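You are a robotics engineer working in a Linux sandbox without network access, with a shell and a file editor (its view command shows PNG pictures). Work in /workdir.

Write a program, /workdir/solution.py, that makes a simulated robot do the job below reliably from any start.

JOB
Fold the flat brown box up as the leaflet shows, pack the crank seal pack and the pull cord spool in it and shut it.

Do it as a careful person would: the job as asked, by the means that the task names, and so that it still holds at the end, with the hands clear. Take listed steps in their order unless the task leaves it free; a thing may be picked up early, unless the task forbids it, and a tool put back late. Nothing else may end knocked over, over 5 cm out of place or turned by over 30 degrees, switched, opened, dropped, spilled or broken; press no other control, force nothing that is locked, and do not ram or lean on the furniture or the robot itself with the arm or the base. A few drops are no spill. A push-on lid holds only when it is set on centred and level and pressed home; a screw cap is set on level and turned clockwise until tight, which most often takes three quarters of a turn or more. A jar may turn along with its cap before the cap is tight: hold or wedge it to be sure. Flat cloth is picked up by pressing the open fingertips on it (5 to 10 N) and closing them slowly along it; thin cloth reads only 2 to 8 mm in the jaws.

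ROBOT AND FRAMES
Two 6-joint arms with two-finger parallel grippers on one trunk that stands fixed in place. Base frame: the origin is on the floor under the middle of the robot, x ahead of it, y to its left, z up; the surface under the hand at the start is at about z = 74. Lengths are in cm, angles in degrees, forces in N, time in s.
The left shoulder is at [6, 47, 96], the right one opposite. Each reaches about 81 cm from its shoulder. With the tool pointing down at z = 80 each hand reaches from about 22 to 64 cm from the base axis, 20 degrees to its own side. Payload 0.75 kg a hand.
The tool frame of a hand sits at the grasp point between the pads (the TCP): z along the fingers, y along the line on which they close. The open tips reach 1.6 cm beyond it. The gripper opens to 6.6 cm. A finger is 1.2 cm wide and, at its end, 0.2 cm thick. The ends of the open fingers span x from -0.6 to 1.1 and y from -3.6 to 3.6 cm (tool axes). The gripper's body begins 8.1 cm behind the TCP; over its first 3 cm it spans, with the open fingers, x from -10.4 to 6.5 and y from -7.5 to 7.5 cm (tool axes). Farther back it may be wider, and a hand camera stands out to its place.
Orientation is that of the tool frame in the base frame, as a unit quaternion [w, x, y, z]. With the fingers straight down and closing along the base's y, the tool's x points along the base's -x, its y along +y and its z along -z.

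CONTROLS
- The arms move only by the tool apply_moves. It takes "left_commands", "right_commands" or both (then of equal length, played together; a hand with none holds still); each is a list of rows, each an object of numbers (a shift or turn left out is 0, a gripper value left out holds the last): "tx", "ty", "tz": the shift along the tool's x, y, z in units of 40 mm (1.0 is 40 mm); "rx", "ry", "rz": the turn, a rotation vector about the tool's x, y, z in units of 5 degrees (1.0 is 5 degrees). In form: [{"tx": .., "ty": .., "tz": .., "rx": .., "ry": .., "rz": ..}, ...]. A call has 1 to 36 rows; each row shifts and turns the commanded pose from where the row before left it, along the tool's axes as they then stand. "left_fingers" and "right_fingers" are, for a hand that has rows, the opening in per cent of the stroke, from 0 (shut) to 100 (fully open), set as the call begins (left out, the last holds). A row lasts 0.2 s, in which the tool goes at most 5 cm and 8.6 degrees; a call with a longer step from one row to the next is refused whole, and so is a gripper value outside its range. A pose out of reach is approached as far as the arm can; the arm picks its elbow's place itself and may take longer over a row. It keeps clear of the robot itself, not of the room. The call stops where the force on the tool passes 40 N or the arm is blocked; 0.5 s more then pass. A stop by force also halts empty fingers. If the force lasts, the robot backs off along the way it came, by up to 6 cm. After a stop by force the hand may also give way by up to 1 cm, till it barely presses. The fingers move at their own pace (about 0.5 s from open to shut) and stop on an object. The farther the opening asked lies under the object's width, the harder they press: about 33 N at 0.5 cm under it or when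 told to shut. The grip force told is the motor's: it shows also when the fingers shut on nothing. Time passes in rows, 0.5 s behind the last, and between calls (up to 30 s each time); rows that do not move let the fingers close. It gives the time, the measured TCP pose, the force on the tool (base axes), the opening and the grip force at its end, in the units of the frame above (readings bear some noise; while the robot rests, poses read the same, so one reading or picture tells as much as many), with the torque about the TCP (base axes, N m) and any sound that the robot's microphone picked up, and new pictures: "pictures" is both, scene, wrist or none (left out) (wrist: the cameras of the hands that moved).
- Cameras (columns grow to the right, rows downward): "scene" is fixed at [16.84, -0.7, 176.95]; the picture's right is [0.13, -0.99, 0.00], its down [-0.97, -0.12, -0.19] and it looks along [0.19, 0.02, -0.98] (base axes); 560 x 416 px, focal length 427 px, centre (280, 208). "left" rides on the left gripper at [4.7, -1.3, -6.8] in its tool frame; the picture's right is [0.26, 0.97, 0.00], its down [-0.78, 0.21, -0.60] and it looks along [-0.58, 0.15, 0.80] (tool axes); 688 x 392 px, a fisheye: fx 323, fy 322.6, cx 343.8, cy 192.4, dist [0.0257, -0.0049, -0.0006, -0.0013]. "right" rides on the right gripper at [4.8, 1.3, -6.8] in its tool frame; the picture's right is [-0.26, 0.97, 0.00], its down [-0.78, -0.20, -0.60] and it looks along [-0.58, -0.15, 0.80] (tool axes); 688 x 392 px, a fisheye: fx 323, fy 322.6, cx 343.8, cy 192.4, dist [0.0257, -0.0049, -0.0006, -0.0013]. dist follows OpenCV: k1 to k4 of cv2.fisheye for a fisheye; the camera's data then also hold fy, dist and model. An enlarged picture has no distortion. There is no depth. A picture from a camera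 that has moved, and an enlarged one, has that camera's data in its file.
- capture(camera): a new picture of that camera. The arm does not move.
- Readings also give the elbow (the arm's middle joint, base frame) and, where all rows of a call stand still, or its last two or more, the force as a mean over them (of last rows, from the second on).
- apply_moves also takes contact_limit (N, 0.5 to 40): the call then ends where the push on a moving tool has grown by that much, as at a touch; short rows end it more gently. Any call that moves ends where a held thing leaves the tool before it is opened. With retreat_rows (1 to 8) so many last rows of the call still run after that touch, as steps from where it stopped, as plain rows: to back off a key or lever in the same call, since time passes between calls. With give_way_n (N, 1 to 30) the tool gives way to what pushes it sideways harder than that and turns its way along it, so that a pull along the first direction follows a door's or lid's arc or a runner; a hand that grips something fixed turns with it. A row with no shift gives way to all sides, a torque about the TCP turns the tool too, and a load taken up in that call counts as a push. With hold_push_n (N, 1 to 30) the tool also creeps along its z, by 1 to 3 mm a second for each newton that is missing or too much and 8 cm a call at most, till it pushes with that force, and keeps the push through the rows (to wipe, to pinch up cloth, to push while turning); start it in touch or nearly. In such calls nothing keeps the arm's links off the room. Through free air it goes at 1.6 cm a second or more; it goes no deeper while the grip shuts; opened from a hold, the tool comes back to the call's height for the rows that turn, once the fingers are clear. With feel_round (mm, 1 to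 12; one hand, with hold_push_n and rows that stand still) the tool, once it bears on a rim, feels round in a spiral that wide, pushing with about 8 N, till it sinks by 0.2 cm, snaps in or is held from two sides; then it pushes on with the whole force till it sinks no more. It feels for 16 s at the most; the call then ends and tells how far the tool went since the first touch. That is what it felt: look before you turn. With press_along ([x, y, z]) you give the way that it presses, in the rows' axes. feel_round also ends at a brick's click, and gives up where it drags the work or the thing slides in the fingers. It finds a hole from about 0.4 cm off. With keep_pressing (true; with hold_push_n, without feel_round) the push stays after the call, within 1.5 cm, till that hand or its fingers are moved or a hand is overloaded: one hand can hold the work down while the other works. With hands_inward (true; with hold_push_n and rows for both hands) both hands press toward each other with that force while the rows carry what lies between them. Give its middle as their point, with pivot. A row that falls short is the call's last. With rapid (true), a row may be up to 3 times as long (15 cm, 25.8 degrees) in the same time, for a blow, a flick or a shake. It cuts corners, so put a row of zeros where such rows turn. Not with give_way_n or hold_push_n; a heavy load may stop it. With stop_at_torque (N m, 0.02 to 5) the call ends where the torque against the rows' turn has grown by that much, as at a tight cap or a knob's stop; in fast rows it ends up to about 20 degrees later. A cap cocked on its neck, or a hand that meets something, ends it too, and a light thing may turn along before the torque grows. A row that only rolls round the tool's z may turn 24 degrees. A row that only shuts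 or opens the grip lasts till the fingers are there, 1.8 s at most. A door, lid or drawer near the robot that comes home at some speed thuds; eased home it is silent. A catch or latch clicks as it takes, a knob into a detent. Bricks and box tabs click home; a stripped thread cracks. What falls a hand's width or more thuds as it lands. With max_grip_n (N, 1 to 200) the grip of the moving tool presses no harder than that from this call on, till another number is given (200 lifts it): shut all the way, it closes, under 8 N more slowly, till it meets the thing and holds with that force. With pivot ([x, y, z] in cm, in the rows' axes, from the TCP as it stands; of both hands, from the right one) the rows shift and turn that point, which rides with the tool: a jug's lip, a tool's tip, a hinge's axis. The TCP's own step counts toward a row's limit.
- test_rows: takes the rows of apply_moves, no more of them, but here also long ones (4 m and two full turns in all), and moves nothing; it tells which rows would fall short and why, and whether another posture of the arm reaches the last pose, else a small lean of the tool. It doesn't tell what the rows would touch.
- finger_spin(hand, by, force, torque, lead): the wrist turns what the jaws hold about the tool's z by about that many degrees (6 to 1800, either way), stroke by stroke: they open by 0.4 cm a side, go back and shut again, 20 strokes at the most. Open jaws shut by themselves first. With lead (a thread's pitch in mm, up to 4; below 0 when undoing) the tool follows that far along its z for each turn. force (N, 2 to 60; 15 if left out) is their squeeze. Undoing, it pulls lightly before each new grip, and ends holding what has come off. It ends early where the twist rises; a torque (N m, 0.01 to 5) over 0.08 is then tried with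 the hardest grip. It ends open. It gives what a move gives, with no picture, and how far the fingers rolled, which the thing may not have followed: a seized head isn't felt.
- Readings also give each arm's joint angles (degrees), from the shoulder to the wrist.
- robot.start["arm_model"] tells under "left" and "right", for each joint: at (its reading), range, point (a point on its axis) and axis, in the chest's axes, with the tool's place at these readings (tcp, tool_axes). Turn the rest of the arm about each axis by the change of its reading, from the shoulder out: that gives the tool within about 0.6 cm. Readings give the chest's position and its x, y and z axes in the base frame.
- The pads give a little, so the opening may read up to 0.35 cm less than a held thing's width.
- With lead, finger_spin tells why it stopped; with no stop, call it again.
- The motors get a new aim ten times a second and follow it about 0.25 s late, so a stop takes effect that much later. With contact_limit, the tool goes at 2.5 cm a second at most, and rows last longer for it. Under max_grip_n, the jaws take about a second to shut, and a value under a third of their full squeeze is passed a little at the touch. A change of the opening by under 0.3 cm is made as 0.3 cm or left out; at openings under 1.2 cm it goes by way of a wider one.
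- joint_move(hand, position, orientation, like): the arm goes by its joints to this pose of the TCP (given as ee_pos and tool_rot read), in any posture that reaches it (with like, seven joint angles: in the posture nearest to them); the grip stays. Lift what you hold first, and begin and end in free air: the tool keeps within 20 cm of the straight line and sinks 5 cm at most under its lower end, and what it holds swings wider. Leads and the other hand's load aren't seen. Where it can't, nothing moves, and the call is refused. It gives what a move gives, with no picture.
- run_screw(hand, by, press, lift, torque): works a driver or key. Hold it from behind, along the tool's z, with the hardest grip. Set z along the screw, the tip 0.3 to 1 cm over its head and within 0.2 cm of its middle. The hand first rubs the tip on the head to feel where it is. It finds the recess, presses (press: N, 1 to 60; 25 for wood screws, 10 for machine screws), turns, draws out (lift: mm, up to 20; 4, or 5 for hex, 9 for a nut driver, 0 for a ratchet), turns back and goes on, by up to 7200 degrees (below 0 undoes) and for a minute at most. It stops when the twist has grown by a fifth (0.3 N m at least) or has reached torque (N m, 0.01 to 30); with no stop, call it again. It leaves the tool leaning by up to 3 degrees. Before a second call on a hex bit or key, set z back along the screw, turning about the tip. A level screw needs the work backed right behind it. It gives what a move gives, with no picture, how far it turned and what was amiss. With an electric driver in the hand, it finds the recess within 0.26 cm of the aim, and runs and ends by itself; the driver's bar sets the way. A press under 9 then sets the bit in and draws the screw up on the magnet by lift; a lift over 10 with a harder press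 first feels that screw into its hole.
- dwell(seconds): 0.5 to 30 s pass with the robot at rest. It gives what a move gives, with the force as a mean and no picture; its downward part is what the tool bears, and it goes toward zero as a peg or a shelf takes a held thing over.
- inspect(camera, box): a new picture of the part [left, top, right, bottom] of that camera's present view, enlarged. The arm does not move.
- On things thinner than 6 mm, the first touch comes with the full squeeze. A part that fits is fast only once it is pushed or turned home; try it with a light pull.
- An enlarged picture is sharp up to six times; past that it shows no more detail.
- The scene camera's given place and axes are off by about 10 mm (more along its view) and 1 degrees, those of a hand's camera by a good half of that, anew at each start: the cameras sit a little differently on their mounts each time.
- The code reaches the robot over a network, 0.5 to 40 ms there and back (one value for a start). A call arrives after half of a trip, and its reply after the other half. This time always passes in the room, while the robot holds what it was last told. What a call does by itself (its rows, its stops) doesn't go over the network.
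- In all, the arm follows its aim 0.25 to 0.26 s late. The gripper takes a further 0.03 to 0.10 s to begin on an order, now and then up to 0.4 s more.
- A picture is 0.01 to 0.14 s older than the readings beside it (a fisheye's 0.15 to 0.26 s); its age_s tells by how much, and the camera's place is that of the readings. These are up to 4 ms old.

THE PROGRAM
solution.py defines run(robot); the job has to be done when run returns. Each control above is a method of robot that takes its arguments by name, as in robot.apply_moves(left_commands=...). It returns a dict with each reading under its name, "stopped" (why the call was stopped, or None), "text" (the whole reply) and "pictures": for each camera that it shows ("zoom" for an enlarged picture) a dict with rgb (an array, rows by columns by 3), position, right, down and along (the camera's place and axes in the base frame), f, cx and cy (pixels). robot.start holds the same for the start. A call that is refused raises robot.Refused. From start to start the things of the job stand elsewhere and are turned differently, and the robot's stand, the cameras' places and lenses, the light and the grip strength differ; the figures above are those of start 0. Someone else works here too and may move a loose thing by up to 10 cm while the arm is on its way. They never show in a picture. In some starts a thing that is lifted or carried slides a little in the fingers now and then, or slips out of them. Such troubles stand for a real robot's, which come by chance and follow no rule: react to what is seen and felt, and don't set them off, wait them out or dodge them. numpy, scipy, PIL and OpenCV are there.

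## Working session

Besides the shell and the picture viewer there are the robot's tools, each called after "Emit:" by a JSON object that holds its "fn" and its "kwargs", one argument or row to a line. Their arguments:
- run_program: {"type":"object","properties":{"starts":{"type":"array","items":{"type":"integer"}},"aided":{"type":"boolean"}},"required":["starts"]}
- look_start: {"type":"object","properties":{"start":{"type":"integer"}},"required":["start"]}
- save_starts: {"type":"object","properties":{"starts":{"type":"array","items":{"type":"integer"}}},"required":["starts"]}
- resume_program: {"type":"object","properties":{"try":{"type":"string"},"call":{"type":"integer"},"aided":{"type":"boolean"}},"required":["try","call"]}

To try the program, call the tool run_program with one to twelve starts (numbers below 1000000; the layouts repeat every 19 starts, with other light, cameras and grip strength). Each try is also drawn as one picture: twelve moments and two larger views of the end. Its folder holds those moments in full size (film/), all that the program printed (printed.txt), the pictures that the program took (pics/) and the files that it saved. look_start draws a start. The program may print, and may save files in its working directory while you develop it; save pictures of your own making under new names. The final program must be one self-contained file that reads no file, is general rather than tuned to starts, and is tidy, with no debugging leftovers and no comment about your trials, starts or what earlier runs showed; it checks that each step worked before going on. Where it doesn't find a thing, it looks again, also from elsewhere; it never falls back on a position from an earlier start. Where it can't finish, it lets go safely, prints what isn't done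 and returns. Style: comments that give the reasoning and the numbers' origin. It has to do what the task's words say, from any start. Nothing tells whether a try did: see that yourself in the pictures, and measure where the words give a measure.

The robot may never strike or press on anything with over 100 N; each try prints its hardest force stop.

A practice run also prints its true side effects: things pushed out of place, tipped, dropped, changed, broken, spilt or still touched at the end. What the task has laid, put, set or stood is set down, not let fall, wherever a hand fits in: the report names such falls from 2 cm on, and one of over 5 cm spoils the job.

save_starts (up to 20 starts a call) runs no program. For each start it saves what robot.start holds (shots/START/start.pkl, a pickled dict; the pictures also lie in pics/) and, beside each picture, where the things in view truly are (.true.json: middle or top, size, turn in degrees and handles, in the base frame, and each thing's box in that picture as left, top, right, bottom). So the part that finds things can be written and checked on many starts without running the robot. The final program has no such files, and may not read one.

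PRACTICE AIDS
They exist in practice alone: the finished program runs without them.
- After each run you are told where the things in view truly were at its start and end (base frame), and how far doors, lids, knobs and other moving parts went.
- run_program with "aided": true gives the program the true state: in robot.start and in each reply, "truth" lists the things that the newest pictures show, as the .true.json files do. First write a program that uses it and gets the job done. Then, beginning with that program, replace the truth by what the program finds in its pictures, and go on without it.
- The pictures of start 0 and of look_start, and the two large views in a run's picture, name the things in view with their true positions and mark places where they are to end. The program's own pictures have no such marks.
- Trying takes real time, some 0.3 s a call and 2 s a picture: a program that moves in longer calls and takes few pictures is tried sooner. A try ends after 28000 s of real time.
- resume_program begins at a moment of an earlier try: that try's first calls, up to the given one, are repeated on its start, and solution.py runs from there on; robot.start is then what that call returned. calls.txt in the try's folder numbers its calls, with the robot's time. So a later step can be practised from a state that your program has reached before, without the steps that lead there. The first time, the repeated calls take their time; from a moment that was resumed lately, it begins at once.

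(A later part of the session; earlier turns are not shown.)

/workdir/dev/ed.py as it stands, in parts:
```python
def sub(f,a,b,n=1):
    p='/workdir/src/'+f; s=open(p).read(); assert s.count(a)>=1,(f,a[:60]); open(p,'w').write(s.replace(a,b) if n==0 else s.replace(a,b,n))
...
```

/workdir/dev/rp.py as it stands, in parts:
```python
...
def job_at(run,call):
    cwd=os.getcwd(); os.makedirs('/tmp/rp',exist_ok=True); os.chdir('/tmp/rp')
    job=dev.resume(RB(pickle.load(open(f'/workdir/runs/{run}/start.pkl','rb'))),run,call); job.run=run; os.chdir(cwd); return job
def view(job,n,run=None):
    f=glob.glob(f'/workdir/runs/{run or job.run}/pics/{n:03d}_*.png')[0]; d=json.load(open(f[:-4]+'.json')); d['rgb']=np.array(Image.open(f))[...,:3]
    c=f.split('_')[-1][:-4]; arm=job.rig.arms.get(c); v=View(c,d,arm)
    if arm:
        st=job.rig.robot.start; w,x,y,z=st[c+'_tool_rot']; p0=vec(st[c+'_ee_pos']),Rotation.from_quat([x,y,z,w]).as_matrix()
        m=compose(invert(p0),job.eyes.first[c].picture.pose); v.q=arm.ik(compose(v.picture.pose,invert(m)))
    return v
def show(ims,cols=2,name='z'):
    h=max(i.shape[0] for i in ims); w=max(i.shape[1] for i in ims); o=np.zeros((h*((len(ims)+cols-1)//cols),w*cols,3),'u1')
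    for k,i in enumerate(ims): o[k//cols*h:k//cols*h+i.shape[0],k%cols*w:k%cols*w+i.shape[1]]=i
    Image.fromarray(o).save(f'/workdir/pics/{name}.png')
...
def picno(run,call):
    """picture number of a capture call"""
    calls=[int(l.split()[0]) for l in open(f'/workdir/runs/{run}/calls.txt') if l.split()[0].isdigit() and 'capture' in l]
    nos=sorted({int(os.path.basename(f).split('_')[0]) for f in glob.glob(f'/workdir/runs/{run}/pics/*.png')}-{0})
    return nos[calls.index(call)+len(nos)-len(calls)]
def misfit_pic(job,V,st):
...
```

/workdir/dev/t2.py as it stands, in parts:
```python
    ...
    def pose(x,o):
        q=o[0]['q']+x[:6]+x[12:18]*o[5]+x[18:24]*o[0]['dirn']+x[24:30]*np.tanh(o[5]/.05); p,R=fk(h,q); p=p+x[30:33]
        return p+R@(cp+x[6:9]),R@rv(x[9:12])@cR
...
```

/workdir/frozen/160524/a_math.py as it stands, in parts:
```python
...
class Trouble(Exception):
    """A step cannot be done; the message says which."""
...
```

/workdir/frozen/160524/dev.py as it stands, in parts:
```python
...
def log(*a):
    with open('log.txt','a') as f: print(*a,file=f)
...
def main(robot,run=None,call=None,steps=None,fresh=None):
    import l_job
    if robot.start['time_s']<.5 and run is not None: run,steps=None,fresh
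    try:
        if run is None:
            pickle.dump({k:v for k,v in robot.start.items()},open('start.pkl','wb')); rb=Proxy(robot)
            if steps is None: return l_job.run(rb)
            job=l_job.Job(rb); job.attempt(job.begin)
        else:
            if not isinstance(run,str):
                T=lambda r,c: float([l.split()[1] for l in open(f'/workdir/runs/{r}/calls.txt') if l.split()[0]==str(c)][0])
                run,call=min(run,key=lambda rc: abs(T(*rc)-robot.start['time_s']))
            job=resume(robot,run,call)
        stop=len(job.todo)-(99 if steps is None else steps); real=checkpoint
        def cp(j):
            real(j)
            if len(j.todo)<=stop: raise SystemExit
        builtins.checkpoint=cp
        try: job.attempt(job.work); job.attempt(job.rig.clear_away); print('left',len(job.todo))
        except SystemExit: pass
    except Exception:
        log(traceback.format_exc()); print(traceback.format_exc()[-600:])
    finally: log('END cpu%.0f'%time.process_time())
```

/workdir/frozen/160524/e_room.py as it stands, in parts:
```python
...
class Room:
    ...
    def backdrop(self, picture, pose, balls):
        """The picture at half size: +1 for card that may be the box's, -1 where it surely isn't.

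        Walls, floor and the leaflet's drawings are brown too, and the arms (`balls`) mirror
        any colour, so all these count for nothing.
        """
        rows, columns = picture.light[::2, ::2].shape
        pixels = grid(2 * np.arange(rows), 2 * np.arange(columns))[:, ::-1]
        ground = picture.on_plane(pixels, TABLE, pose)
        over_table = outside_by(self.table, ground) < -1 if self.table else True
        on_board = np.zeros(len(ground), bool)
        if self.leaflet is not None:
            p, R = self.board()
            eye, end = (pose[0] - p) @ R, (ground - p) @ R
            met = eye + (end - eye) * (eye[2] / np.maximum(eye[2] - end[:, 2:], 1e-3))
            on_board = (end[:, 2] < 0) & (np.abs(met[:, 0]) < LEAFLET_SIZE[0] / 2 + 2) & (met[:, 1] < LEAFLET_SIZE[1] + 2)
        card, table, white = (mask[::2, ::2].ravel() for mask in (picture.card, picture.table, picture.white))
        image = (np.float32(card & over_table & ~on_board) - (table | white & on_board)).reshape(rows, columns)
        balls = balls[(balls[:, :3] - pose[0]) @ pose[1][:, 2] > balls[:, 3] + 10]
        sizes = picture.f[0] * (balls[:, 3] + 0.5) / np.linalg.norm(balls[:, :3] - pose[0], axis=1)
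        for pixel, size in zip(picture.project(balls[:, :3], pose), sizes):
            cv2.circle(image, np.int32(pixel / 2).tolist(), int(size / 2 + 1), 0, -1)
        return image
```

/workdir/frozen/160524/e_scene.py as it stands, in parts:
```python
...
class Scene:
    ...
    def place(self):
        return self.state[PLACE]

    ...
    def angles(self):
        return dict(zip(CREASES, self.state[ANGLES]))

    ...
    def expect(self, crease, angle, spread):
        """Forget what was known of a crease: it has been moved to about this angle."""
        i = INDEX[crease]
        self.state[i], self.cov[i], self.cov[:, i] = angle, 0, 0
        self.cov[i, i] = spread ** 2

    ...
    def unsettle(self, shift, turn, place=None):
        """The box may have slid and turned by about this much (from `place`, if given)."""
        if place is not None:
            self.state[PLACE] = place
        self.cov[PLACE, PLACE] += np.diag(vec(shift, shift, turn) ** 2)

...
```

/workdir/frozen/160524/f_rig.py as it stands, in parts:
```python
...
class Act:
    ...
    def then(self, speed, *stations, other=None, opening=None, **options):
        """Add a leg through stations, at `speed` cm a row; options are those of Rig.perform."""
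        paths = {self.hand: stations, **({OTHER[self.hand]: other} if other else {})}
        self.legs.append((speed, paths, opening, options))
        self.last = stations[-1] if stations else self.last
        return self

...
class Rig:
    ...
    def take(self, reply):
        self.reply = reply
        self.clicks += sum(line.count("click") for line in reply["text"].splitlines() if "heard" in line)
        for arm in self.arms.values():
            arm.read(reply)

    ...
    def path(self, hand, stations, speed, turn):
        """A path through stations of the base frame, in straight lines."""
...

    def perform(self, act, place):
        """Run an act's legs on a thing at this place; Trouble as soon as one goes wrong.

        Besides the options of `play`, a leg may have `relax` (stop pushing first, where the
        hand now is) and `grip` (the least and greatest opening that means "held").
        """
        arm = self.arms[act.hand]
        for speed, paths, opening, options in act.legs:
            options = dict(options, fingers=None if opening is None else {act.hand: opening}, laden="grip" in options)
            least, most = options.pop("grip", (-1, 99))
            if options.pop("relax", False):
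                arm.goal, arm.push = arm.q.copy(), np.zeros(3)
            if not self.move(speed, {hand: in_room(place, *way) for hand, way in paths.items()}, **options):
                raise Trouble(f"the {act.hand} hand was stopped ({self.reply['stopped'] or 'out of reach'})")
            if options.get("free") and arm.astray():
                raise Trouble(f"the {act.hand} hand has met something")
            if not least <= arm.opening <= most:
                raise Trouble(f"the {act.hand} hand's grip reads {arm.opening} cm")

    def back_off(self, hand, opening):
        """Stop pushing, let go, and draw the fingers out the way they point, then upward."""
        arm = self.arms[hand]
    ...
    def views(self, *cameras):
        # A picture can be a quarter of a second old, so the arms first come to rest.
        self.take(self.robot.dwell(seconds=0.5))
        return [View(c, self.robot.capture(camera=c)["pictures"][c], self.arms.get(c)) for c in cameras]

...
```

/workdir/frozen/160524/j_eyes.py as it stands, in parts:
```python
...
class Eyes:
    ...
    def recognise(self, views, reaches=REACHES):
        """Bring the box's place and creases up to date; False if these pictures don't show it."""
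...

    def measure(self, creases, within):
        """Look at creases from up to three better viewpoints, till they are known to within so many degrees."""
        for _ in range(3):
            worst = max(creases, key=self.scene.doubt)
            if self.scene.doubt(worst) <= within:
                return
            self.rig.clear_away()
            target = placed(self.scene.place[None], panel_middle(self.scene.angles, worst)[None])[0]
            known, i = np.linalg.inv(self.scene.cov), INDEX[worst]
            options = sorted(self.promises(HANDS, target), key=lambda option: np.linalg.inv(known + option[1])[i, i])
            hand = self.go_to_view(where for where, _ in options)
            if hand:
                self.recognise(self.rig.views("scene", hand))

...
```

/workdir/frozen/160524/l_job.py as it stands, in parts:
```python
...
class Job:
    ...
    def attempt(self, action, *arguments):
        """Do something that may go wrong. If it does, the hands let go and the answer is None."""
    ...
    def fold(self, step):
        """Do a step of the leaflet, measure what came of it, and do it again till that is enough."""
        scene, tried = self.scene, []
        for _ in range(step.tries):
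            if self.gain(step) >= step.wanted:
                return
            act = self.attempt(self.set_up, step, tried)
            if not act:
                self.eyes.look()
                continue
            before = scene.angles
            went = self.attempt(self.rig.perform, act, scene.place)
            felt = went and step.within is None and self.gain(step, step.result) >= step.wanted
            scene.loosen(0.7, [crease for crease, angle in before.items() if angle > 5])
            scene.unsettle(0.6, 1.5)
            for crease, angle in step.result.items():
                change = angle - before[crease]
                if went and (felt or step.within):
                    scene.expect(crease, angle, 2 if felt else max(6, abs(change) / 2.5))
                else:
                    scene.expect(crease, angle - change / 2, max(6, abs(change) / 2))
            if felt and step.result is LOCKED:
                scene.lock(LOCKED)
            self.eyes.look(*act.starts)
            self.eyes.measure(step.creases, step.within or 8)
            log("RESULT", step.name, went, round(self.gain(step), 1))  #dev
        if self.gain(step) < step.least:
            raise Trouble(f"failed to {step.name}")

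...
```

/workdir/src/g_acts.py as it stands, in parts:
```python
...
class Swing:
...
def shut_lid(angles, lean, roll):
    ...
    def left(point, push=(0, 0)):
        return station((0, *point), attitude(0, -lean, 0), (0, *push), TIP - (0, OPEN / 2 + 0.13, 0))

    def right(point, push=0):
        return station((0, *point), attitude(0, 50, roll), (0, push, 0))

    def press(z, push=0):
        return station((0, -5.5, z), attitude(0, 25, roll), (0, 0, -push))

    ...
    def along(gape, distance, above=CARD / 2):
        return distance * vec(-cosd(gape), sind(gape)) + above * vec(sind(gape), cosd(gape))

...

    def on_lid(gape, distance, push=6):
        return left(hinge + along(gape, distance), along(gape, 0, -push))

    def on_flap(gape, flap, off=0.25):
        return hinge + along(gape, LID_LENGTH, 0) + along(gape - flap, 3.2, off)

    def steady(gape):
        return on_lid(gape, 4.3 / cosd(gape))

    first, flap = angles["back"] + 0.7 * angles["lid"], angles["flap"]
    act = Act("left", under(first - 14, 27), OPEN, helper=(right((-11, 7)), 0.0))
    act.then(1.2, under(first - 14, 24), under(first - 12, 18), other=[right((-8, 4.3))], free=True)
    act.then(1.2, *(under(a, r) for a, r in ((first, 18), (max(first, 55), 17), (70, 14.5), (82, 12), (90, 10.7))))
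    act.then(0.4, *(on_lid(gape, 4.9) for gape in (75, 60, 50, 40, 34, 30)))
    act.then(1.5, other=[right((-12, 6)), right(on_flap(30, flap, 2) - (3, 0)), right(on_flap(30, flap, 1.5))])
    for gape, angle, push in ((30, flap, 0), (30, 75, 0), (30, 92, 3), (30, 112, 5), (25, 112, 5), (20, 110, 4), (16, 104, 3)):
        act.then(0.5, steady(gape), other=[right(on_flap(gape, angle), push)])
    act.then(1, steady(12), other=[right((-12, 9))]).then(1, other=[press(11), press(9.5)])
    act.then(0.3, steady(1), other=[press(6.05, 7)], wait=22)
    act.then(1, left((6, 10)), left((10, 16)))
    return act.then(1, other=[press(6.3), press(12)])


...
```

View /workdir/pics/z.png

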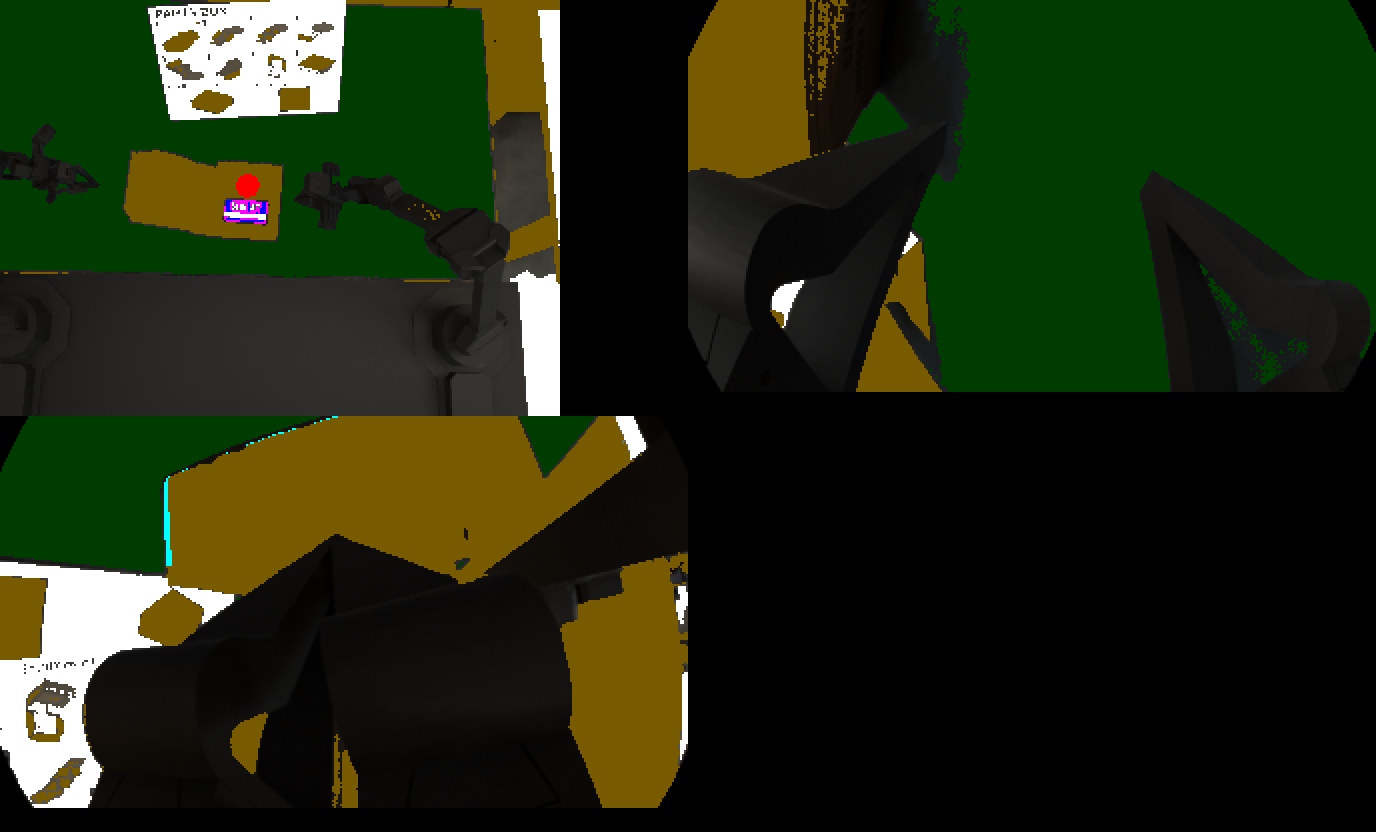

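```bash
cd /workdir && python3 - <<'E'
import sys; sys.path.insert(0,'dev')
from ed import *
sub('e_room.py','''        Walls, floor and the leaflet's drawings are brown too, and the arms (`balls`) mirror
        any colour, so all these count for nothing.
''','''        Walls, floor and the leaflet's drawings are brown too, the arms (`balls`) mirror any
        colour, and the pack's print is as pale a blue as the table: all these count for nothing.
''')
sub('e_room.py','''        balls = balls[(balls[:, :3] - pose[0])''','''        # Closing gaps of up to 5 cm in the deep blue fills in the pack.
        span = np.ones([int(2.5 * picture.f[0] / max(pose[0][2] - TABLE, 15)) | 1] * 2, np.uint8)
        pack = cv2.morphologyEx(np.uint8(picture.deep_blue[::2, ::2]), cv2.MORPH_CLOSE, span)
        image[cv2.dilate(pack, np.ones((3, 3), np.uint8)) > 0] = 0
        balls = balls[(balls[:, :3] - pose[0])''')
sub('g_acts.py','''    def on_lid(gape, distance, push=6):
        return left(hinge + along(gape, distance), along(gape, 0, -push))

    def on_flap(gape, flap, off=0.25):
        return hinge + along(gape, LID_LENGTH, 0) + along(gape - flap, 3.2, off)
''','''    def on_lid(gape, distance):
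        return left(hinge + along(gape, distance), along(gape, 0, -2.5))

    def on_flap(gape, flap, off=0.25):
        # Nearer the flap's crease than 3 cm, the push would bend the lid down instead.
        return hinge + along(gape, LID_LENGTH, 0) + along(gape - flap, np.interp(flap, (60, 112), (3.9, 3.3)), off)
''')
sub('g_acts.py','''    first, flap = angles["back"] + 0.7 * angles["lid"], angles["flap"]''','''    first, flap = min(angles["back"] + 0.7 * angles["lid"], 70), angles["flap"]''')
sub('g_acts.py','''    act.then(1, steady(12), other=[right((-12, 9))]).then(1, other=[press(11), press(9.5)])
''','''    # Pressing the lid home on a flap that is still outside would bend that backward for good.
    act.then(1, steady(12), other=[right((-14, 9))], expect={"back": (88, 3), "lid": (83, 5), "flap": (92, 20)})
    act.then(1, other=[press(11), press(9.5)])
''')
sub('f_rig.py','''    def perform(self, act, place):''','''    def perform(self, act, place, confirm=None):''')
sub('f_rig.py','''        hand now is) and `grip` (the least and greatest opening that means "held").
''','''        hand now is), `grip` (the least and greatest opening that means "held") and `expect`
        (which is handed to `confirm` after the leg).
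''')
sub('f_rig.py','''            least, most = options.pop("grip", (-1, 99))
''','''            (least, most), expected = options.pop("grip", (-1, 99)), options.pop("expect", None)
''')
sub('f_rig.py','''                raise Trouble(f"the {act.hand} hand's grip reads {arm.opening} cm")
''','''                raise Trouble(f"the {act.hand} hand's grip reads {arm.opening} cm")
            if expected:
                confirm(expected)
''')
sub('j_eyes.py','''    def measure(self, creases, within):''','''    def confirm(self, expected):
        """With the hands at work: Trouble if a crease is seen to be over 20 degrees short (crease: angle, spread)."""
        for crease, (angle, spread) in expected.items():
            self.scene.expect(crease, angle, spread)
        self.scene.unsettle(0.6, 1.5)
        self.recognise(self.rig.views("scene", *HANDS))
        for crease, (angle, _) in expected.items():
            if self.scene.angles[crease] < angle - 20:
                raise Trouble(f"the {crease} has not gone where it should")

    def measure(self, creases, within):''')
sub('l_job.py','''self.attempt(self.rig.perform, act, scene.place)''','''self.attempt(self.rig.perform, act, scene.place.copy(), self.eyes.confirm)''')
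E
python3 - <<'E'
import sys; sys.path.insert(0,'/workdir/dev')
from rp import *
for r,c,cs in (('053_start11',475,(479,480,481)),('053_start0',555,(559,560,561)),('053_start5',493,(497,498,499))):
    job=job_at(r,c)
    V=[view(job,picno(r,c)) for c in cs]
    misfit_pic(job,V,job.scene.state)
E
sh dev/mk.sh "[('053_start0',555),('053_start2',557),('053_start11',475)]"
```

```text
scene 0.0 0.21186911759886937
left 0.0 0.01979560263870522
right 1.251531058511536 0.009410007958733353
scene 0.2154707568308031 0.2154707568308031
left 0.0 0.01979089431882129
right 0.03564371926032108 0.007128743852064217
scene 0.6656318451650973 0.16640796129127433
left 0.0 0.01904160969261171
right 0.03441667722713641 0.008604169306784102
```

Emit:
{"fn": "resume_program", "kwargs": {
  "try": "053_start0",
  "call": 555,
  "aided": true
}}

```text
start 0: the program ran to its end; ended at 968 s after 32 calls; force stops 0; side effects: none; picture: runs/055_start0/film.png
truly, at the start (base frame, cm): flat brown box middle [31.1, 10.9, 74.1], turned -3.0 degrees; crank seal pack middle [32.3, -23.6, 74.9], turned -144.0 degrees; flat brown box inside top [31.1, 11.1, 74.3], turned -3.0 degrees; pull cord spool middle [52.4, -24.4, 75.0], turned -159.0 degrees; flat brown box inner wall middle [30.2, -6.1, 74.1], turned to -0.0 degrees (shut 90.0, open 0.0); flat brown box back wall middle [31.7, 21.5, 74.1], turned to -0.0 degrees (shut 90.0, open 0.0); flat brown box wall top middle [30.4, -2.9, 74.1], turned to -0.0 degrees (shut 90.0, open 0.0); flat brown box right side middle [42.7, 10.3, 74.1], turned to -0.0 degrees (shut 90.0, open 0.0); flat brown box right back ear middle [43.2, 20.5, 74.1], turned to 0.0 degrees (shut 90.0, open 0.0); flat brown box front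 wall middle [30.6, 0.3, 74.1], turned to -0.0 degrees (shut 90.0, open 0.0); flat brown box left side middle [19.6, 11.5, 74.1], turned to -0.0 degrees (shut 90.0, open 0.0); flat brown box left back ear middle [20.1, 21.7, 74.1], turned to 0.0 degrees (shut 90.0, open 0.0); flat brown box right front ear middle [42.1, 0.0, 74.1], turned to -0.0 degrees (shut 90.0, open 0.0); flat brown box lid middle [32.2, 31.5, 74.1], turned to 0.0 degrees (shut 90.0, open 0.0); flat brown box left front ear middle [19.0, 1.2, 74.1], turned to -0.0 degrees (shut 90.0, open 0.0); flat brown box right lid wing middle [42.6, 31.3, 74.1], turned to 0.0 degrees (shut 90.0, open 0.0)
truly, at the end (base frame, cm): flat brown box inside top [38.8, -2.5, 74.3], turned -1.0 degrees; flat brown box wall top middle [38.6, -10.0, 80.0], turned to 80.3 degrees (shut 90.0, open 0.0); flat brown box front wall middle [38.6, -10.3, 77.1], turned to 89.6 degrees (shut 90.0, open 0.0); flat brown box inner wall middle [38.6, -9.6, 77.2], turned to 98.9 degrees (shut 90.0, open 0.0); flat brown box back wall middle [38.9, 5.1, 77.1], turned to 88.0 degrees (shut 90.0, open 0.0)
truly, parts that move: flat brown box inner wall turns from 90 (shut) to 0 (open) degrees: -0 at the start, -0.1 to 109.4 on the way, 98.9 at the end; flat brown box back wall turns from 90 (shut) to 0 (open) degrees: -0 at the start, -4.9 to 90.4 on the way, 88 at the end; flat brown box wall top turns from 90 (shut) to 0 (open) degrees: -0 at the start, -0.6 to 97.3 on the way, 80.3 at the end; flat brown box right side turns from 90 (shut) to 0 (open) degrees: -0 at the start, -0 to 158.2 on the way, 89.7 at the end; flat brown box right back ear turns from 90 (shut) to 0 (open) degrees: 0 at the start, -68.3 to 152.4 on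 the way, 89.4 at the end; flat brown box front wall turns from 90 (shut) to 0 (open) degrees: -0 at the start, -1.4 to 90.4 on the way, 89.6 at the end; flat brown box left side turns from 90 (shut) to 0 (open) degrees: -0 at the start, -0 to 157.1 on the way, 90.5 at the end; flat brown box left back ear turns from 90 (shut) to 0 (open) degrees: 0 at the start, -65.3 to 156 on the way, 89.5 at the end
left 0
```

```bash
cd /workdir; cut -c1-230 runs/055_start0/log.txt
```

```text
STEP shut the lid call 555 t908 cpu2 {'inner': 99, 'back': 32, 'top': 80, 'side+': 89, 'be+': 87, 'front': 90, 'side-': 90, 'be-': 89, 'fe+': 90, 'fe-': 90, 'wing+': 96, 'flap': 58, 'wing-': 94}
PLAN 0.0 [38.46 -2.88 -1.06] () [0.   0.02]
WAY 0 left 0.0
#556 t912 n11 L[ 0.   35.69  5.75] e[-0.06 -0.35  0.06] F[ 3 -1  2] o6.6 inner=99 back=32 top=80 side+=89 be+=87 front=90 side-=90 be-=89 fe+=90 fe-=90 wing+=96 flap=58 wing-=94 box[38.5 -2.8 -1. ]
#557 t916 n20 R[ -0. -11.   7.] e[-0.14  0.19  0.14] F[-4 -2  2] o0.0
SEEN #561 S+L+R s0 fit348 mis1.1 [38.25 -2.92 -1.21] d[-0.25 -0.12 -0.21] be- 86.6~2.9(89.2) cpu3
#562 t920 n9 L[ 0.   26.93  3.56] e[-0.19  0.01 -0.03] F[-4  1  3] o6.6 R[-0.  -8.   4.3] e[-0.    0.16  0.03] F[-4 -4  4] o0.0 box[38.5 -2.3 -1. ]
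#563 t925 n20 L[ 0.  10.1  8.3] e[-0.11  0.35 -0.33] F[-5  5  2] o6.6 back=90 be+=90 lid=4
#564 t929 n17 L[0.   5.78 5.97] e[-0.03  0.29 -0.35] F[-4  7  3] o6.6 lid=65
#565 t932 n11 L[0.   5.78 5.97] e[ 0.01  0.11 -0.31] F[-4  5  3] o6.6 R[-0.   -8.89 12.55] e[-0.14  0.07  0.02] F[-4 -3  2] o0.0
#566 t933 n3 L[0.   5.72 6.  ] e[ 0.01  0.15 -0.34] F[-4  5  3] o6.6 R[-0.   -8.29 11.45] e[-0.01  0.1   0.03] F[-3 -3  2] o0.0
#567 t934 n3 L[0.   5.72 6.  ] e[ 0.03  0.12 -0.32] F[-4  4  3] o6.6 R[-0.   -7.55 10.64] e[-0.01  0.14  0.01] F[-4 -5  3] o0.0 flap=60
#568 t935 n3 L[0.   5.72 6.  ] e[-0.02  0.19 -0.43] F[-5  5  3] o6.6 R[-0.   -6.62 10.09] e[-0.    0.1   0.03] F[-5 -7  3] o0.0 flap=79
#569 t936 n3 L[0.   5.72 6.  ] e[ 0.09  0.32 -0.45] F[-3 10  6] o6.6 R[-0.   -5.45  9.86] e[ 0.45 -0.15  0.24] F[ -5 -13   4] o0.0 back=86 lid=72 flap=99
#570 t937 n3 L[0.   5.71 5.53] e[0.2  0.18 0.05] F[-4  9  8] o6.6 R[-0.   -5.74  8.71] e[0.23 0.16 0.17] F[ 1 -3  4] o0.0 lid=71 flap=111 box[38.7 -2.6 -1. ]
#571 t938 n3 L[0.  5.7 5.1] e[0.32 0.15 0.19] F[-5  7  8] o6.6 R[-0.   -6.05  7.51] e[-0.04  0.28  0.18] F[ 1 -2  2] o0.0 lid=74 flap=113
#572 t940 n3 L[0.   5.69 4.77] e[0.26 0.14 0.14] F[-2  4  7] o6.6 R[-0.   -6.47  6.5 ] e[-0.11  0.32  0.17] F[ 1 -1  2] o0.0 lid=78 wing+=95 flap=108
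#573 t942 n8 L[0.   5.68 4.45] e[ 0.21  0.1  -0.03] F[-3  4  7] o6.6 R[ -0. -14.   9.] e[-0.11  0.2   0.  ] F[ 5  4 -4] o0.0 back=87 lid=83 flap=94
SEEN #577 S+L+R s0 fit344 mis0.0 [38.43 -2.81 -1.43] d[-0.27 -0.11 -0.43] back 87.3~0.4(87.1) lid 82.5~0.4(83.1) flap 84.9~5.3(93.6) be+ 85.8~0.5(89.4) be- 86.0~0.5(89.5) cpu5
#578 t947 n11 L[-0.2   5.56  4.45] e[ 0.23  0.08 -0.08] F[-2  2  5] o6.6 R[-0.15 -5.62  9.5 ] e[-0.01  0.03  0.09] F[0 0 3] o0.0
#579 t954 n34 L[-0.2   5.53  3.62] e[ 0.19  0.11 -0.2 ] F[-2  4  5] o6.6 R[-0.15 -5.62  6.05] e[-0.46 -0.27 -0.47] F[-4 -3 10] o0.0 lid=95 flap=85
#580 t957 n13 L[-0.22 12.18 13.45] e[-0.15  0.03 -0.04] F[ 5 -5 -3] o6.6
#581 t960 n9 L[-0.22 12.18 13.45] e[-0.18  0.14 -0.08] F[ 5 -3 -2] o6.6 R[-0.15 -5.62 12.  ] e[-0.03 -0.01 -0.05] F[ 0  0 -4] o0.0
SEEN #585 S+L+R s0 fit465 mis0.0 [38.49 -2.84 -1.27] d[-0.31 -0.14 -0.27] back 88.4~0.3(88.0) lid 88.8~0.3(94.7) flap 79.0~8.4(85.2) be+ 84.7~0.4(89.4) be- 85.4~0.4(89.5) cpu6
RESULT shut the lid True 177.2
#586 t965 n11 L[-10.    38.38  32.39] e[-0.21 -0.06 -0.3 ] F[-1 -1 -4] o6.6
#587 t968 n14 R[ -8.31 -33.92  32.51] e[ 0.08  0.16 -0.08] F[5 3 2] o6.6
END cpu6
```

```bash
cd /workdir && python3 - <<'E'
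import sys; sys.path.insert(0,'dev')
from ed import *
sub('g_acts.py','''    act.then(0.4, *(on_lid(gape, 4.9) for gape in (75, 60, 50, 40, 34, 30)))
''','''    # The flap's edge clears the front wall from a gape of 22; the finger sinks by some 3 more.
    act.then(0.4, *(on_lid(gape, 4.9) for gape in (75, 60, 50, 40, 33)))
''')
sub('g_acts.py','''act.then(0.5, steady(gape), other=[right(on_flap(gape, angle), push)])''','''act.then(0.5, steady(gape + 3 * (gape > 20)), other=[right(on_flap(gape, angle), push)])''')
sub('g_acts.py','''    act.then(0.3, steady(1), other=[press(6.05, 7)], wait=22)''','''    act.then(0.3, steady(8), other=[press(6.1, 2)], wait=22)''')
sub('dev.py','''job.attempt(job.rig.clear_away); print('left',len(job.todo))''','''job.attempt(job.rig.clear_away); print('left',len(job.todo)); job.rig.take(job.rig.robot.dwell(seconds=20)); job.rig.views('scene'); log('FINAL',job.rig.robot.A)''')
E
sh dev/mk.sh "[('053_start0',555),('053_start2',557),('053_start11',475)]"
```

```text
(no output)
```

Emit:
{"fn": "resume_program", "kwargs": {
  "try": "053_start0",
  "call": 555,
  "aided": true
}}

```text
start 0: the program ran to its end; ended at 989 s after 35 calls; force stops 0; side effects: none; picture: runs/056_start0/film.png
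truly, at the start (base frame, cm): flat brown box middle [31.1, 10.9, 74.1], turned -3.0 degrees; crank seal pack middle [32.3, -23.6, 74.9], turned -144.0 degrees; flat brown box inside top [31.1, 11.1, 74.3], turned -3.0 degrees; pull cord spool middle [52.4, -24.4, 75.0], turned -159.0 degrees; flat brown box inner wall middle [30.2, -6.1, 74.1], turned to -0.0 degrees (shut 90.0, open 0.0); flat brown box back wall middle [31.7, 21.5, 74.1], turned to -0.0 degrees (shut 90.0, open 0.0); flat brown box wall top middle [30.4, -2.9, 74.1], turned to -0.0 degrees (shut 90.0, open 0.0); flat brown box right side middle [42.7, 10.3, 74.1], turned to -0.0 degrees (shut 90.0, open 0.0); flat brown box right back ear middle [43.2, 20.5, 74.1], turned to 0.0 degrees (shut 90.0, open 0.0); flat brown box front wall middle [30.6, 0.3, 74.1], turned to -0.0 degrees (shut 90.0, open 0.0); flat brown box left side middle [19.6, 11.5, 74.1], turned to -0.0 degrees (shut 90.0, open 0.0); flat brown box left back ear middle [20.1, 21.7, 74.1], turned to 0.0 degrees (shut 90.0, open 0.0); flat brown box right front ear middle [42.1, 0.0, 74.1], turned to -0.0 degrees (shut 90.0, open 0.0); flat brown box lid middle [32.2, 31.5, 74.1], turned to 0.0 degrees (shut 90.0, open 0.0); flat brown box left front ear middle [19.0, 1.2, 74.1], turned to -0.0 degrees (shut 90.0, open 0.0); flat brown box right lid wing middle [42.6, 31.3, 74.1], turned to 0.0 degrees (shut 90.0, open 0.0)
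truly, at the end (base frame, cm): flat brown box inside top [38.6, -2.5, 74.3], turned -1.0 degrees; flat brown box wall top middle [38.5, -10.0, 80.0], turned to 80.2 degrees (shut 90.0, open 0.0); flat brown box front wall middle [38.5, -10.4, 77.1], turned to 89.6 degrees (shut 90.0, open 0.0); flat brown box inner wall middle [38.5, -9.7, 77.2], turned to 99.0 degrees (shut 90.0, open 0.0); flat brown box back wall middle [38.8, 5.1, 77.1], turned to 88.0 degrees (shut 90.0, open 0.0)
truly, parts that move: flat brown box inner wall turns from 90 (shut) to 0 (open) degrees: -0 at the start, -0 to 99 on the way, 99 at the end; flat brown box back wall turns from 90 (shut) to 0 (open) degrees: -0 at the start, -0 to 90.4 on the way, 88 at the end; flat brown box wall top turns from 90 (shut) to 0 (open) degrees: -0 at the start, -0 to 80.2 on the way, 80.2 at the end; flat brown box right side turns from 90 (shut) to 0 (open) degrees: -0 at the start, -0 to 89.6 on the way, 89.6 at the end; flat brown box right back ear turns from 90 (shut) to 0 (open) degrees: 0 at the start, 0 to 90.1 on the way, 89.4 at the end; flat brown box front wall turns from 90 (shut) to 0 (open) degrees: -0 at the start, -0 to 90.3 on the way, 89.6 at the end; flat brown box left side turns from 90 (shut) to 0 (open) degrees: -0 at the start, -0 to 90.5 on the way, 90.5 at the end; flat brown box left back ear turns from 90 (shut) to 0 (open) degrees: 0 at the start, 0 to 90.1 on the way, 89.5 at the end
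left 0
```

```bash
cd /workdir; tail -n +9 runs/056_start0/log.txt | cut -c1-260
```

```text
#563 t925 n20 L[ 0.  10.1  8.3] e[-0.05  0.34 -0.33] F[-6  5  2] o6.6 back=90 be+=90 lid=4
#564 t928 n16 L[0.   5.92 6.19] e[ 0.02  0.33 -0.37] F[-5  7  4] o6.6 lid=62
#565 t931 n11 L[0.   5.92 6.19] e[ 0.01  0.13 -0.32] F[-3  5  4] o6.6 R[-0.   -8.89 12.55] e[-0.14  0.09 -0.02] F[-4 -3  2] o0.0
#566 t932 n3 L[0.   5.73 6.31] e[ 0.03  0.31 -0.45] F[-4  5  3] o6.6 R[-0.   -8.29 11.45] e[-0.05  0.04  0.06] F[-3 -2  2] o0.0
#567 t934 n3 L[0.   5.73 6.31] e[-0.01  0.27 -0.44] F[-5  6  2] o6.6 R[-0.   -7.55 10.64] e[0.01 0.03 0.06] F[-4 -4  3] o0.0 flap=68
#568 t935 n3 L[0.   5.73 6.31] e[ 0.01  0.25 -0.42] F[-4  7  4] o6.6 R[-0.   -6.62 10.09] e[0.04 0.09 0.06] F[-5 -8  2] o0.0 lid=61 flap=89
#569 t936 n3 L[0.   5.73 6.31] e[ 0.01  0.27 -0.45] F[-4  8  5] o6.6 R[-0.   -5.45  9.86] e[0.15 0.13 0.14] F[ -5 -10   3] o0.0 back=86 lid=68 flap=111
#570 t937 n3 L[0.   5.72 5.81] e[0.11 0.16 0.06] F[-6 10  8] o6.6 R[-0.   -5.74  8.71] e[-0.12  0.41  0.21] F[ 1 -2  2] o0.0 flap=114 box[38.6 -2.6 -1. ]
#571 t938 n3 L[0.  5.7 5.1] e[0.19 0.14 0.09] F[-5  8  8] o6.6 R[-0.   -6.05  7.51] e[-0.14  0.33  0.17] F[ 1 -3  3] o0.0 lid=75
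#572 t939 n3 L[0.   5.69 4.77] e[0.25 0.14 0.04] F[-4  6  8] o6.6 R[-0.   -6.47  6.5 ] e[-0.14  0.3   0.09] F[ 0 -1  3] o0.0 lid=78 flap=109
#573 t941 n8 L[0.   5.68 4.45] e[ 0.2   0.09 -0.11] F[-3  4  5] o6.6 R[ -0. -14.   9.] e[-0.09  0.15  0.03] F[ 5  3 -4] o0.0 lid=84 wing+=95 flap=93
SEEN #577 S+L+R s0 fit362 mis0.0 [38.34 -2.87 -1.66] d[-0.26 -0.17 -0.66] back 87.3~0.4(87.2) lid 83.4~0.4(83.9) flap 87.3~5.2(93.3) be+ 85.7~0.5(89.4) be- 85.8~0.5(89.5) cpu3
#578 t946 n11 L[-0.12  5.62  4.46] e[ 0.17  0.04 -0.16] F[-2  3  4] o6.6 R[-0.03 -5.55  9.5 ] e[-0.1  -0.05 -0.03] F[-1 -2  1] o0.0
#579 t953 n34 L[-0.12  5.62  4.14] e[ 0.09  0.11 -0.49] F[-2  3  2] o6.6 R[-0.03 -5.55  6.1 ] e[-0.21 -0.05 -0.23] F[1 1 2] o0.0 back=88 lid=94 flap=86
#580 t956 n13 L[-0.17 12.25 13.45] e[-0.13  0.05 -0.12] F[ 6 -4 -3] o6.6
#581 t958 n7 L[-0.17 12.25 13.45] e[-0.19  0.08 -0.11] F[ 5 -3 -3] o6.6 R[-0.03 -5.55 12.  ] e[-0.02  0.05 -0.12] F[ 0  0 -4] o0.0
SEEN #585 S+L+R s0 fit469 mis0.0 [38.34 -2.89 -1.41] d[-0.26 -0.19 -0.41] back 88.3~0.3(88.0) lid 88.9~0.3(94.1) flap 78.7~8.4(85.7) be+ 84.8~0.4(89.4) be- 85.4~0.4(89.5) cpu5
RESULT shut the lid True 177.2
#586 t964 n11 L[-9.94 38.4  32.4 ] e[-0.16 -0.03 -0.26] F[-1  1 -3] o6.6
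#587 t967 n14 R[ -8.09 -33.9   32.5 ] e[ 0.02  0.2  -0.18] F[4 2 2] o6.6
FINAL {'inner': 99.0, 'back': 88.0, 'top': 80.2, 'side+': 89.6, 'back ear+': 89.4, 'front': 89.6, 'side-': 90.5, 'back ear-': 89.5, 'front ear+': 89.6, 'lid': 94.1, 'front ear-': 89.6, 'wing+': 94.5, 'flap': 85.7, 'wing-': 93.2}
END cpu5
```

View /workdir/runs/056_start0/film.png

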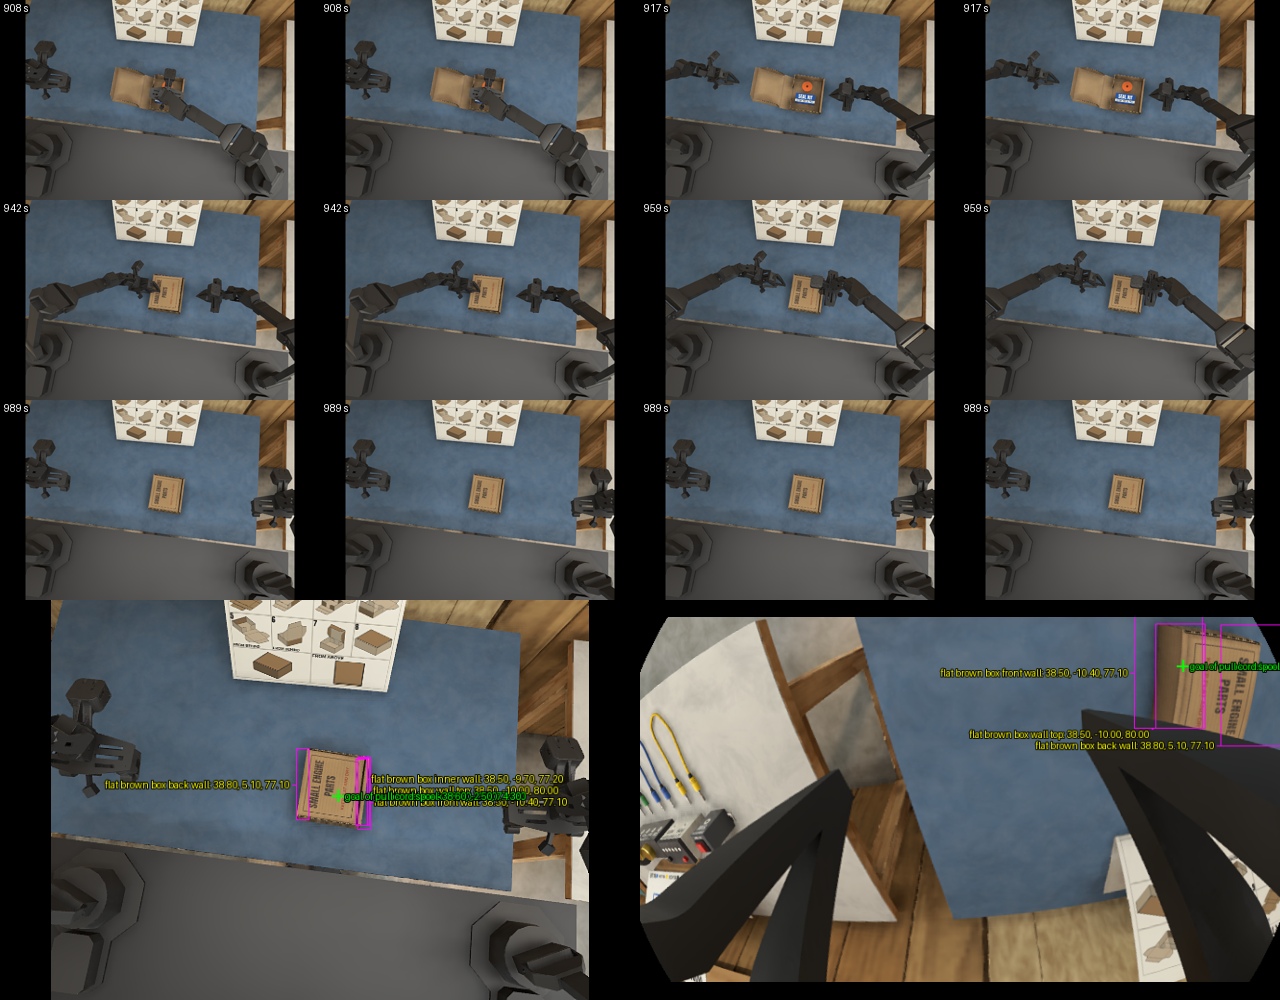

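```bash
cd /workdir; grep -B2 -A3 "ASTRAY" runs/053_start2/log.txt | cut -c1-330; echo; grep -B14 -A8 -m1 "TROUBLE" runs/053_start2/log.txt | cut -c1-260; echo; grep -B3 -A3 "s1 " runs/053_start5/log.txt | cut -c1-200
```

```text
#21 t55 n9 L[-9.79 14.93 32.39] e[ 0.08 -0.12 -0.14] F[ 4 -4  3] o6.6
#22 t59 n16 R[ -9.98 -14.95  12.93] e[ 0.19 -0.74 -0.88] F[ -9 -10   1] o6.6
ASTRAY right
#23 t60 n2 R[ -9.98 -14.95  12.93] e[ 0.16  0.12 -0.11] F[-8 -9  0] o6.6
SEEN #25 R s0 fit193 mis0.5 [44.33 25.69 21.48] d[0.23 0.09 0.48] cpu11
#26 t69 n37 R[ -5.7  -21.45  11.11] e[ 0.08 -0.32 -0.11] F[ 7  3 -4] o6.6

#186 t389 n4 R[ 8.47 -2.   10.5 ] e[-0.09 -0.26  0.04] F[-1  1 -5] o3.0
SEEN #189 S+R s0 fit340 mis4.0 [42.47 -6.2  -7.55] d[ 0.47 -0.2   0.45] cpu79
PLAN 2.19 [42.47 -6.2  -7.55] () [0.   0.12  inf 0.1  0.08 0.2   inf 0.69 0.41 0.43  inf  inf 0.52 0.54  inf  inf]
WAY 0 left 0.0
#190 t394 n13 R[ 3.5 -3.   9. ] e[0.07 0.18 0.12] F[ 8  6 -2] o0.0
SEEN #193 S+R s0 fit370 mis1.7 [42.35 -6.05 -7.51] d[ 0.35 -0.05  0.49] cpu80
#194 t397 n4 R[ 3.5 -3.   1.5] e[0.   0.16 0.11] F[-4 -4  2] o0.0
#195 t399 n11 R[ 3.5 -3.   0.3] e[-0.09  0.23 -0.08] F[ 7  6 24] o0.0
#196 t403 n15 L[-11.99   1.63   9.77] e[-0.01  0.36 -0.17] F[-5  6  1] o6.6
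SEEN #199 S+L s0 fit281 mis3.8 [42.25 -6.02 -7.59] d[0.25 0.08 0.41] cpu80
#200 t406 n4 L[-11.59   1.63   1.97] e[0.1  0.23 0.02] F[ 1 -2  2] o6.6
#201 t407 n3 L[-11.59   1.63   0.77] e[0.09 0.34 0.06] F[-2  4  9] o6.6
#202 t409 n5 L[-11.19   1.63   0.77] e[0.08 0.21 0.07] F[-20   7  13] o6.6
#203 t410 n19 L[-10.42   1.63   3.65] e[-0.13  0.43 -2.74] F[ 0 -1  0] o6.6 box[ 42.6  -6.4 -10. ] stopped in row 4 (right hand): the force on the tool passed its limit at 40 N (the readings are from after the stop); the commanded pose is now the measured one
TROUBLE the left hand was stopped (stopped in row 4 (right hand): the force on the tool passed its limit at 40 N (the readings are from after the stop); the commanded pose is now the measured one)
#204 t410 n1 R[ 3.61 -3.01  0.3 ] e[ 0.04 -0.29 -0.05] F[ 0  1 20] o0.0 L[-10.55   2.06   0.91] e[-0.08 -0.02 -0.05] F[ 4 -7 -1] o6.6
#205 t411 n2 L[-10.55   2.06   0.91] e[-0.09 -0.03 -0.05] F[ 3 -5 -2] o6.6
#206 t413 n4 L[-11.34   3.26   4.65] e[ 0.02 -0.14  0.43] F[ 5 -7 -3] o6.6
#207 t414 n6 L[-11.74   3.86  11.52] e[ 0.01 -0.03  0.27] F[ 0  1 -4] o6.6
#208 t416 n3 L[-11.74   3.86  14.52] e[-0.08  0.08  0.25] F[ 0  0 -4] o6.6
#209 t419 n13 R[ 3.62 -3.32  8.72] e[ 0.42 -0.3   0.25] F[ 0 -1 -2] o0.0 box[ 42.2  -6.9 -10. ]
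SEEN #212 S+L s0 fit320 mis7.7 [42.46 -6.8  -9.62] d[0.26 0.1  0.38] side- 0.9~1.0(0.5) cpu81
RESULT lift the near side None 0.9

WAY 0 left 0.07259603362317905
#39 t101 n13 R[-3.5 -3.   9. ] e[0.13 0.04 0.12] F[-3 -5  2] o0.0
SEEN #42 S+R s0 fit173 mis37.1 [37.48  9.91 -0.55] d[ 0.18 -0.19  0.45] cpu32
SEEN #42 S+R s1 fit173 mis36.6 [37.48  9.87 -0.55] d[ 0.18 -0.23  0.45] cpu33
SEEN #42 S+R s2 fit172 mis37.0 [37.5   9.94 -0.57] d[ 0.2  -0.16  0.43] front 1.3~4.5(-0.0) top -1.3~11.7(-0.0) inner -1.3~10.9(-0.0) back 1.1~3.7(-0.0) lid -1.1~4.5(0.0) flap -0.3~2.7(0.0) side+ 0.8~
#43 t109 n13 R[ -6.97 -46.37  32.44] e[-0.27  0.3  -0.41] F[3 3 3] o6.6
SEEN #45 S s0 fit201 mis0.0 [37.52  9.94 -0.55] d[ 0.22 -0.16  0.45] cpu35
--
WAY 0 left 0.07223159499470609
#46 t114 n13 R[-3.5 -3.   9. ] e[ 0.04 -0.16 -0.13] F[-5 -7  1] o0.0
SEEN #49 S+R s0 fit173 mis28.3 [37.48  9.91 -0.55] d[ 0.18 -0.19  0.45] cpu36
SEEN #49 S+R s1 fit172 mis28.7 [37.48  9.89 -0.55] d[ 0.18 -0.21  0.45] cpu37
SEEN #49 S+R s2 fit172 mis28.9 [37.48  9.94 -0.58] d[ 0.18 -0.16  0.42] front 1.5~4.4(-0.0) top -1.3~11.7(-0.0) inner -1.4~10.9(-0.0) back 1.3~3.6(-0.0) lid -1.3~4.4(0.0) flap -0.3~2.7(0.0) side+ 0.8~
#50 t121 n13 R[ -6.98 -46.37  32.44] e[ 0.17  0.58 -0.06] F[4 2 2] o6.6
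SEEN #52 S s0 fit201 mis0.0 [37.52  9.94 -0.55] d[ 0.22 -0.16  0.45] cpu39
```

```bash
cd /workdir && ls runs/053_start5/cp | sort -n | head -3; python3 - <<'E'
import sys; sys.path.insert(0,'/workdir/dev')
from rp import *
r='053_start5'
import glob
c=min(int(f.split('/')[-1][:-4]) for f in glob.glob(f'/workdir/runs/{r}/cp/*.pkl'))
job=job_at(r,c)
V=[view(job,picno(r,c)) for c in (41,42)]
misfit_pic(job,V,job.scene.state)
a=np.array(Image.open('/workdir/pics/z.png')); show([a[:,688:],V[1].picture.rgb.clip(0,255).astype('u1')])
E
```

```text
38.pkl
84.pkl
96.pkl
scene 0.0 0.1875279726512539
right 35.30853741131623 0.013851917383803935
```

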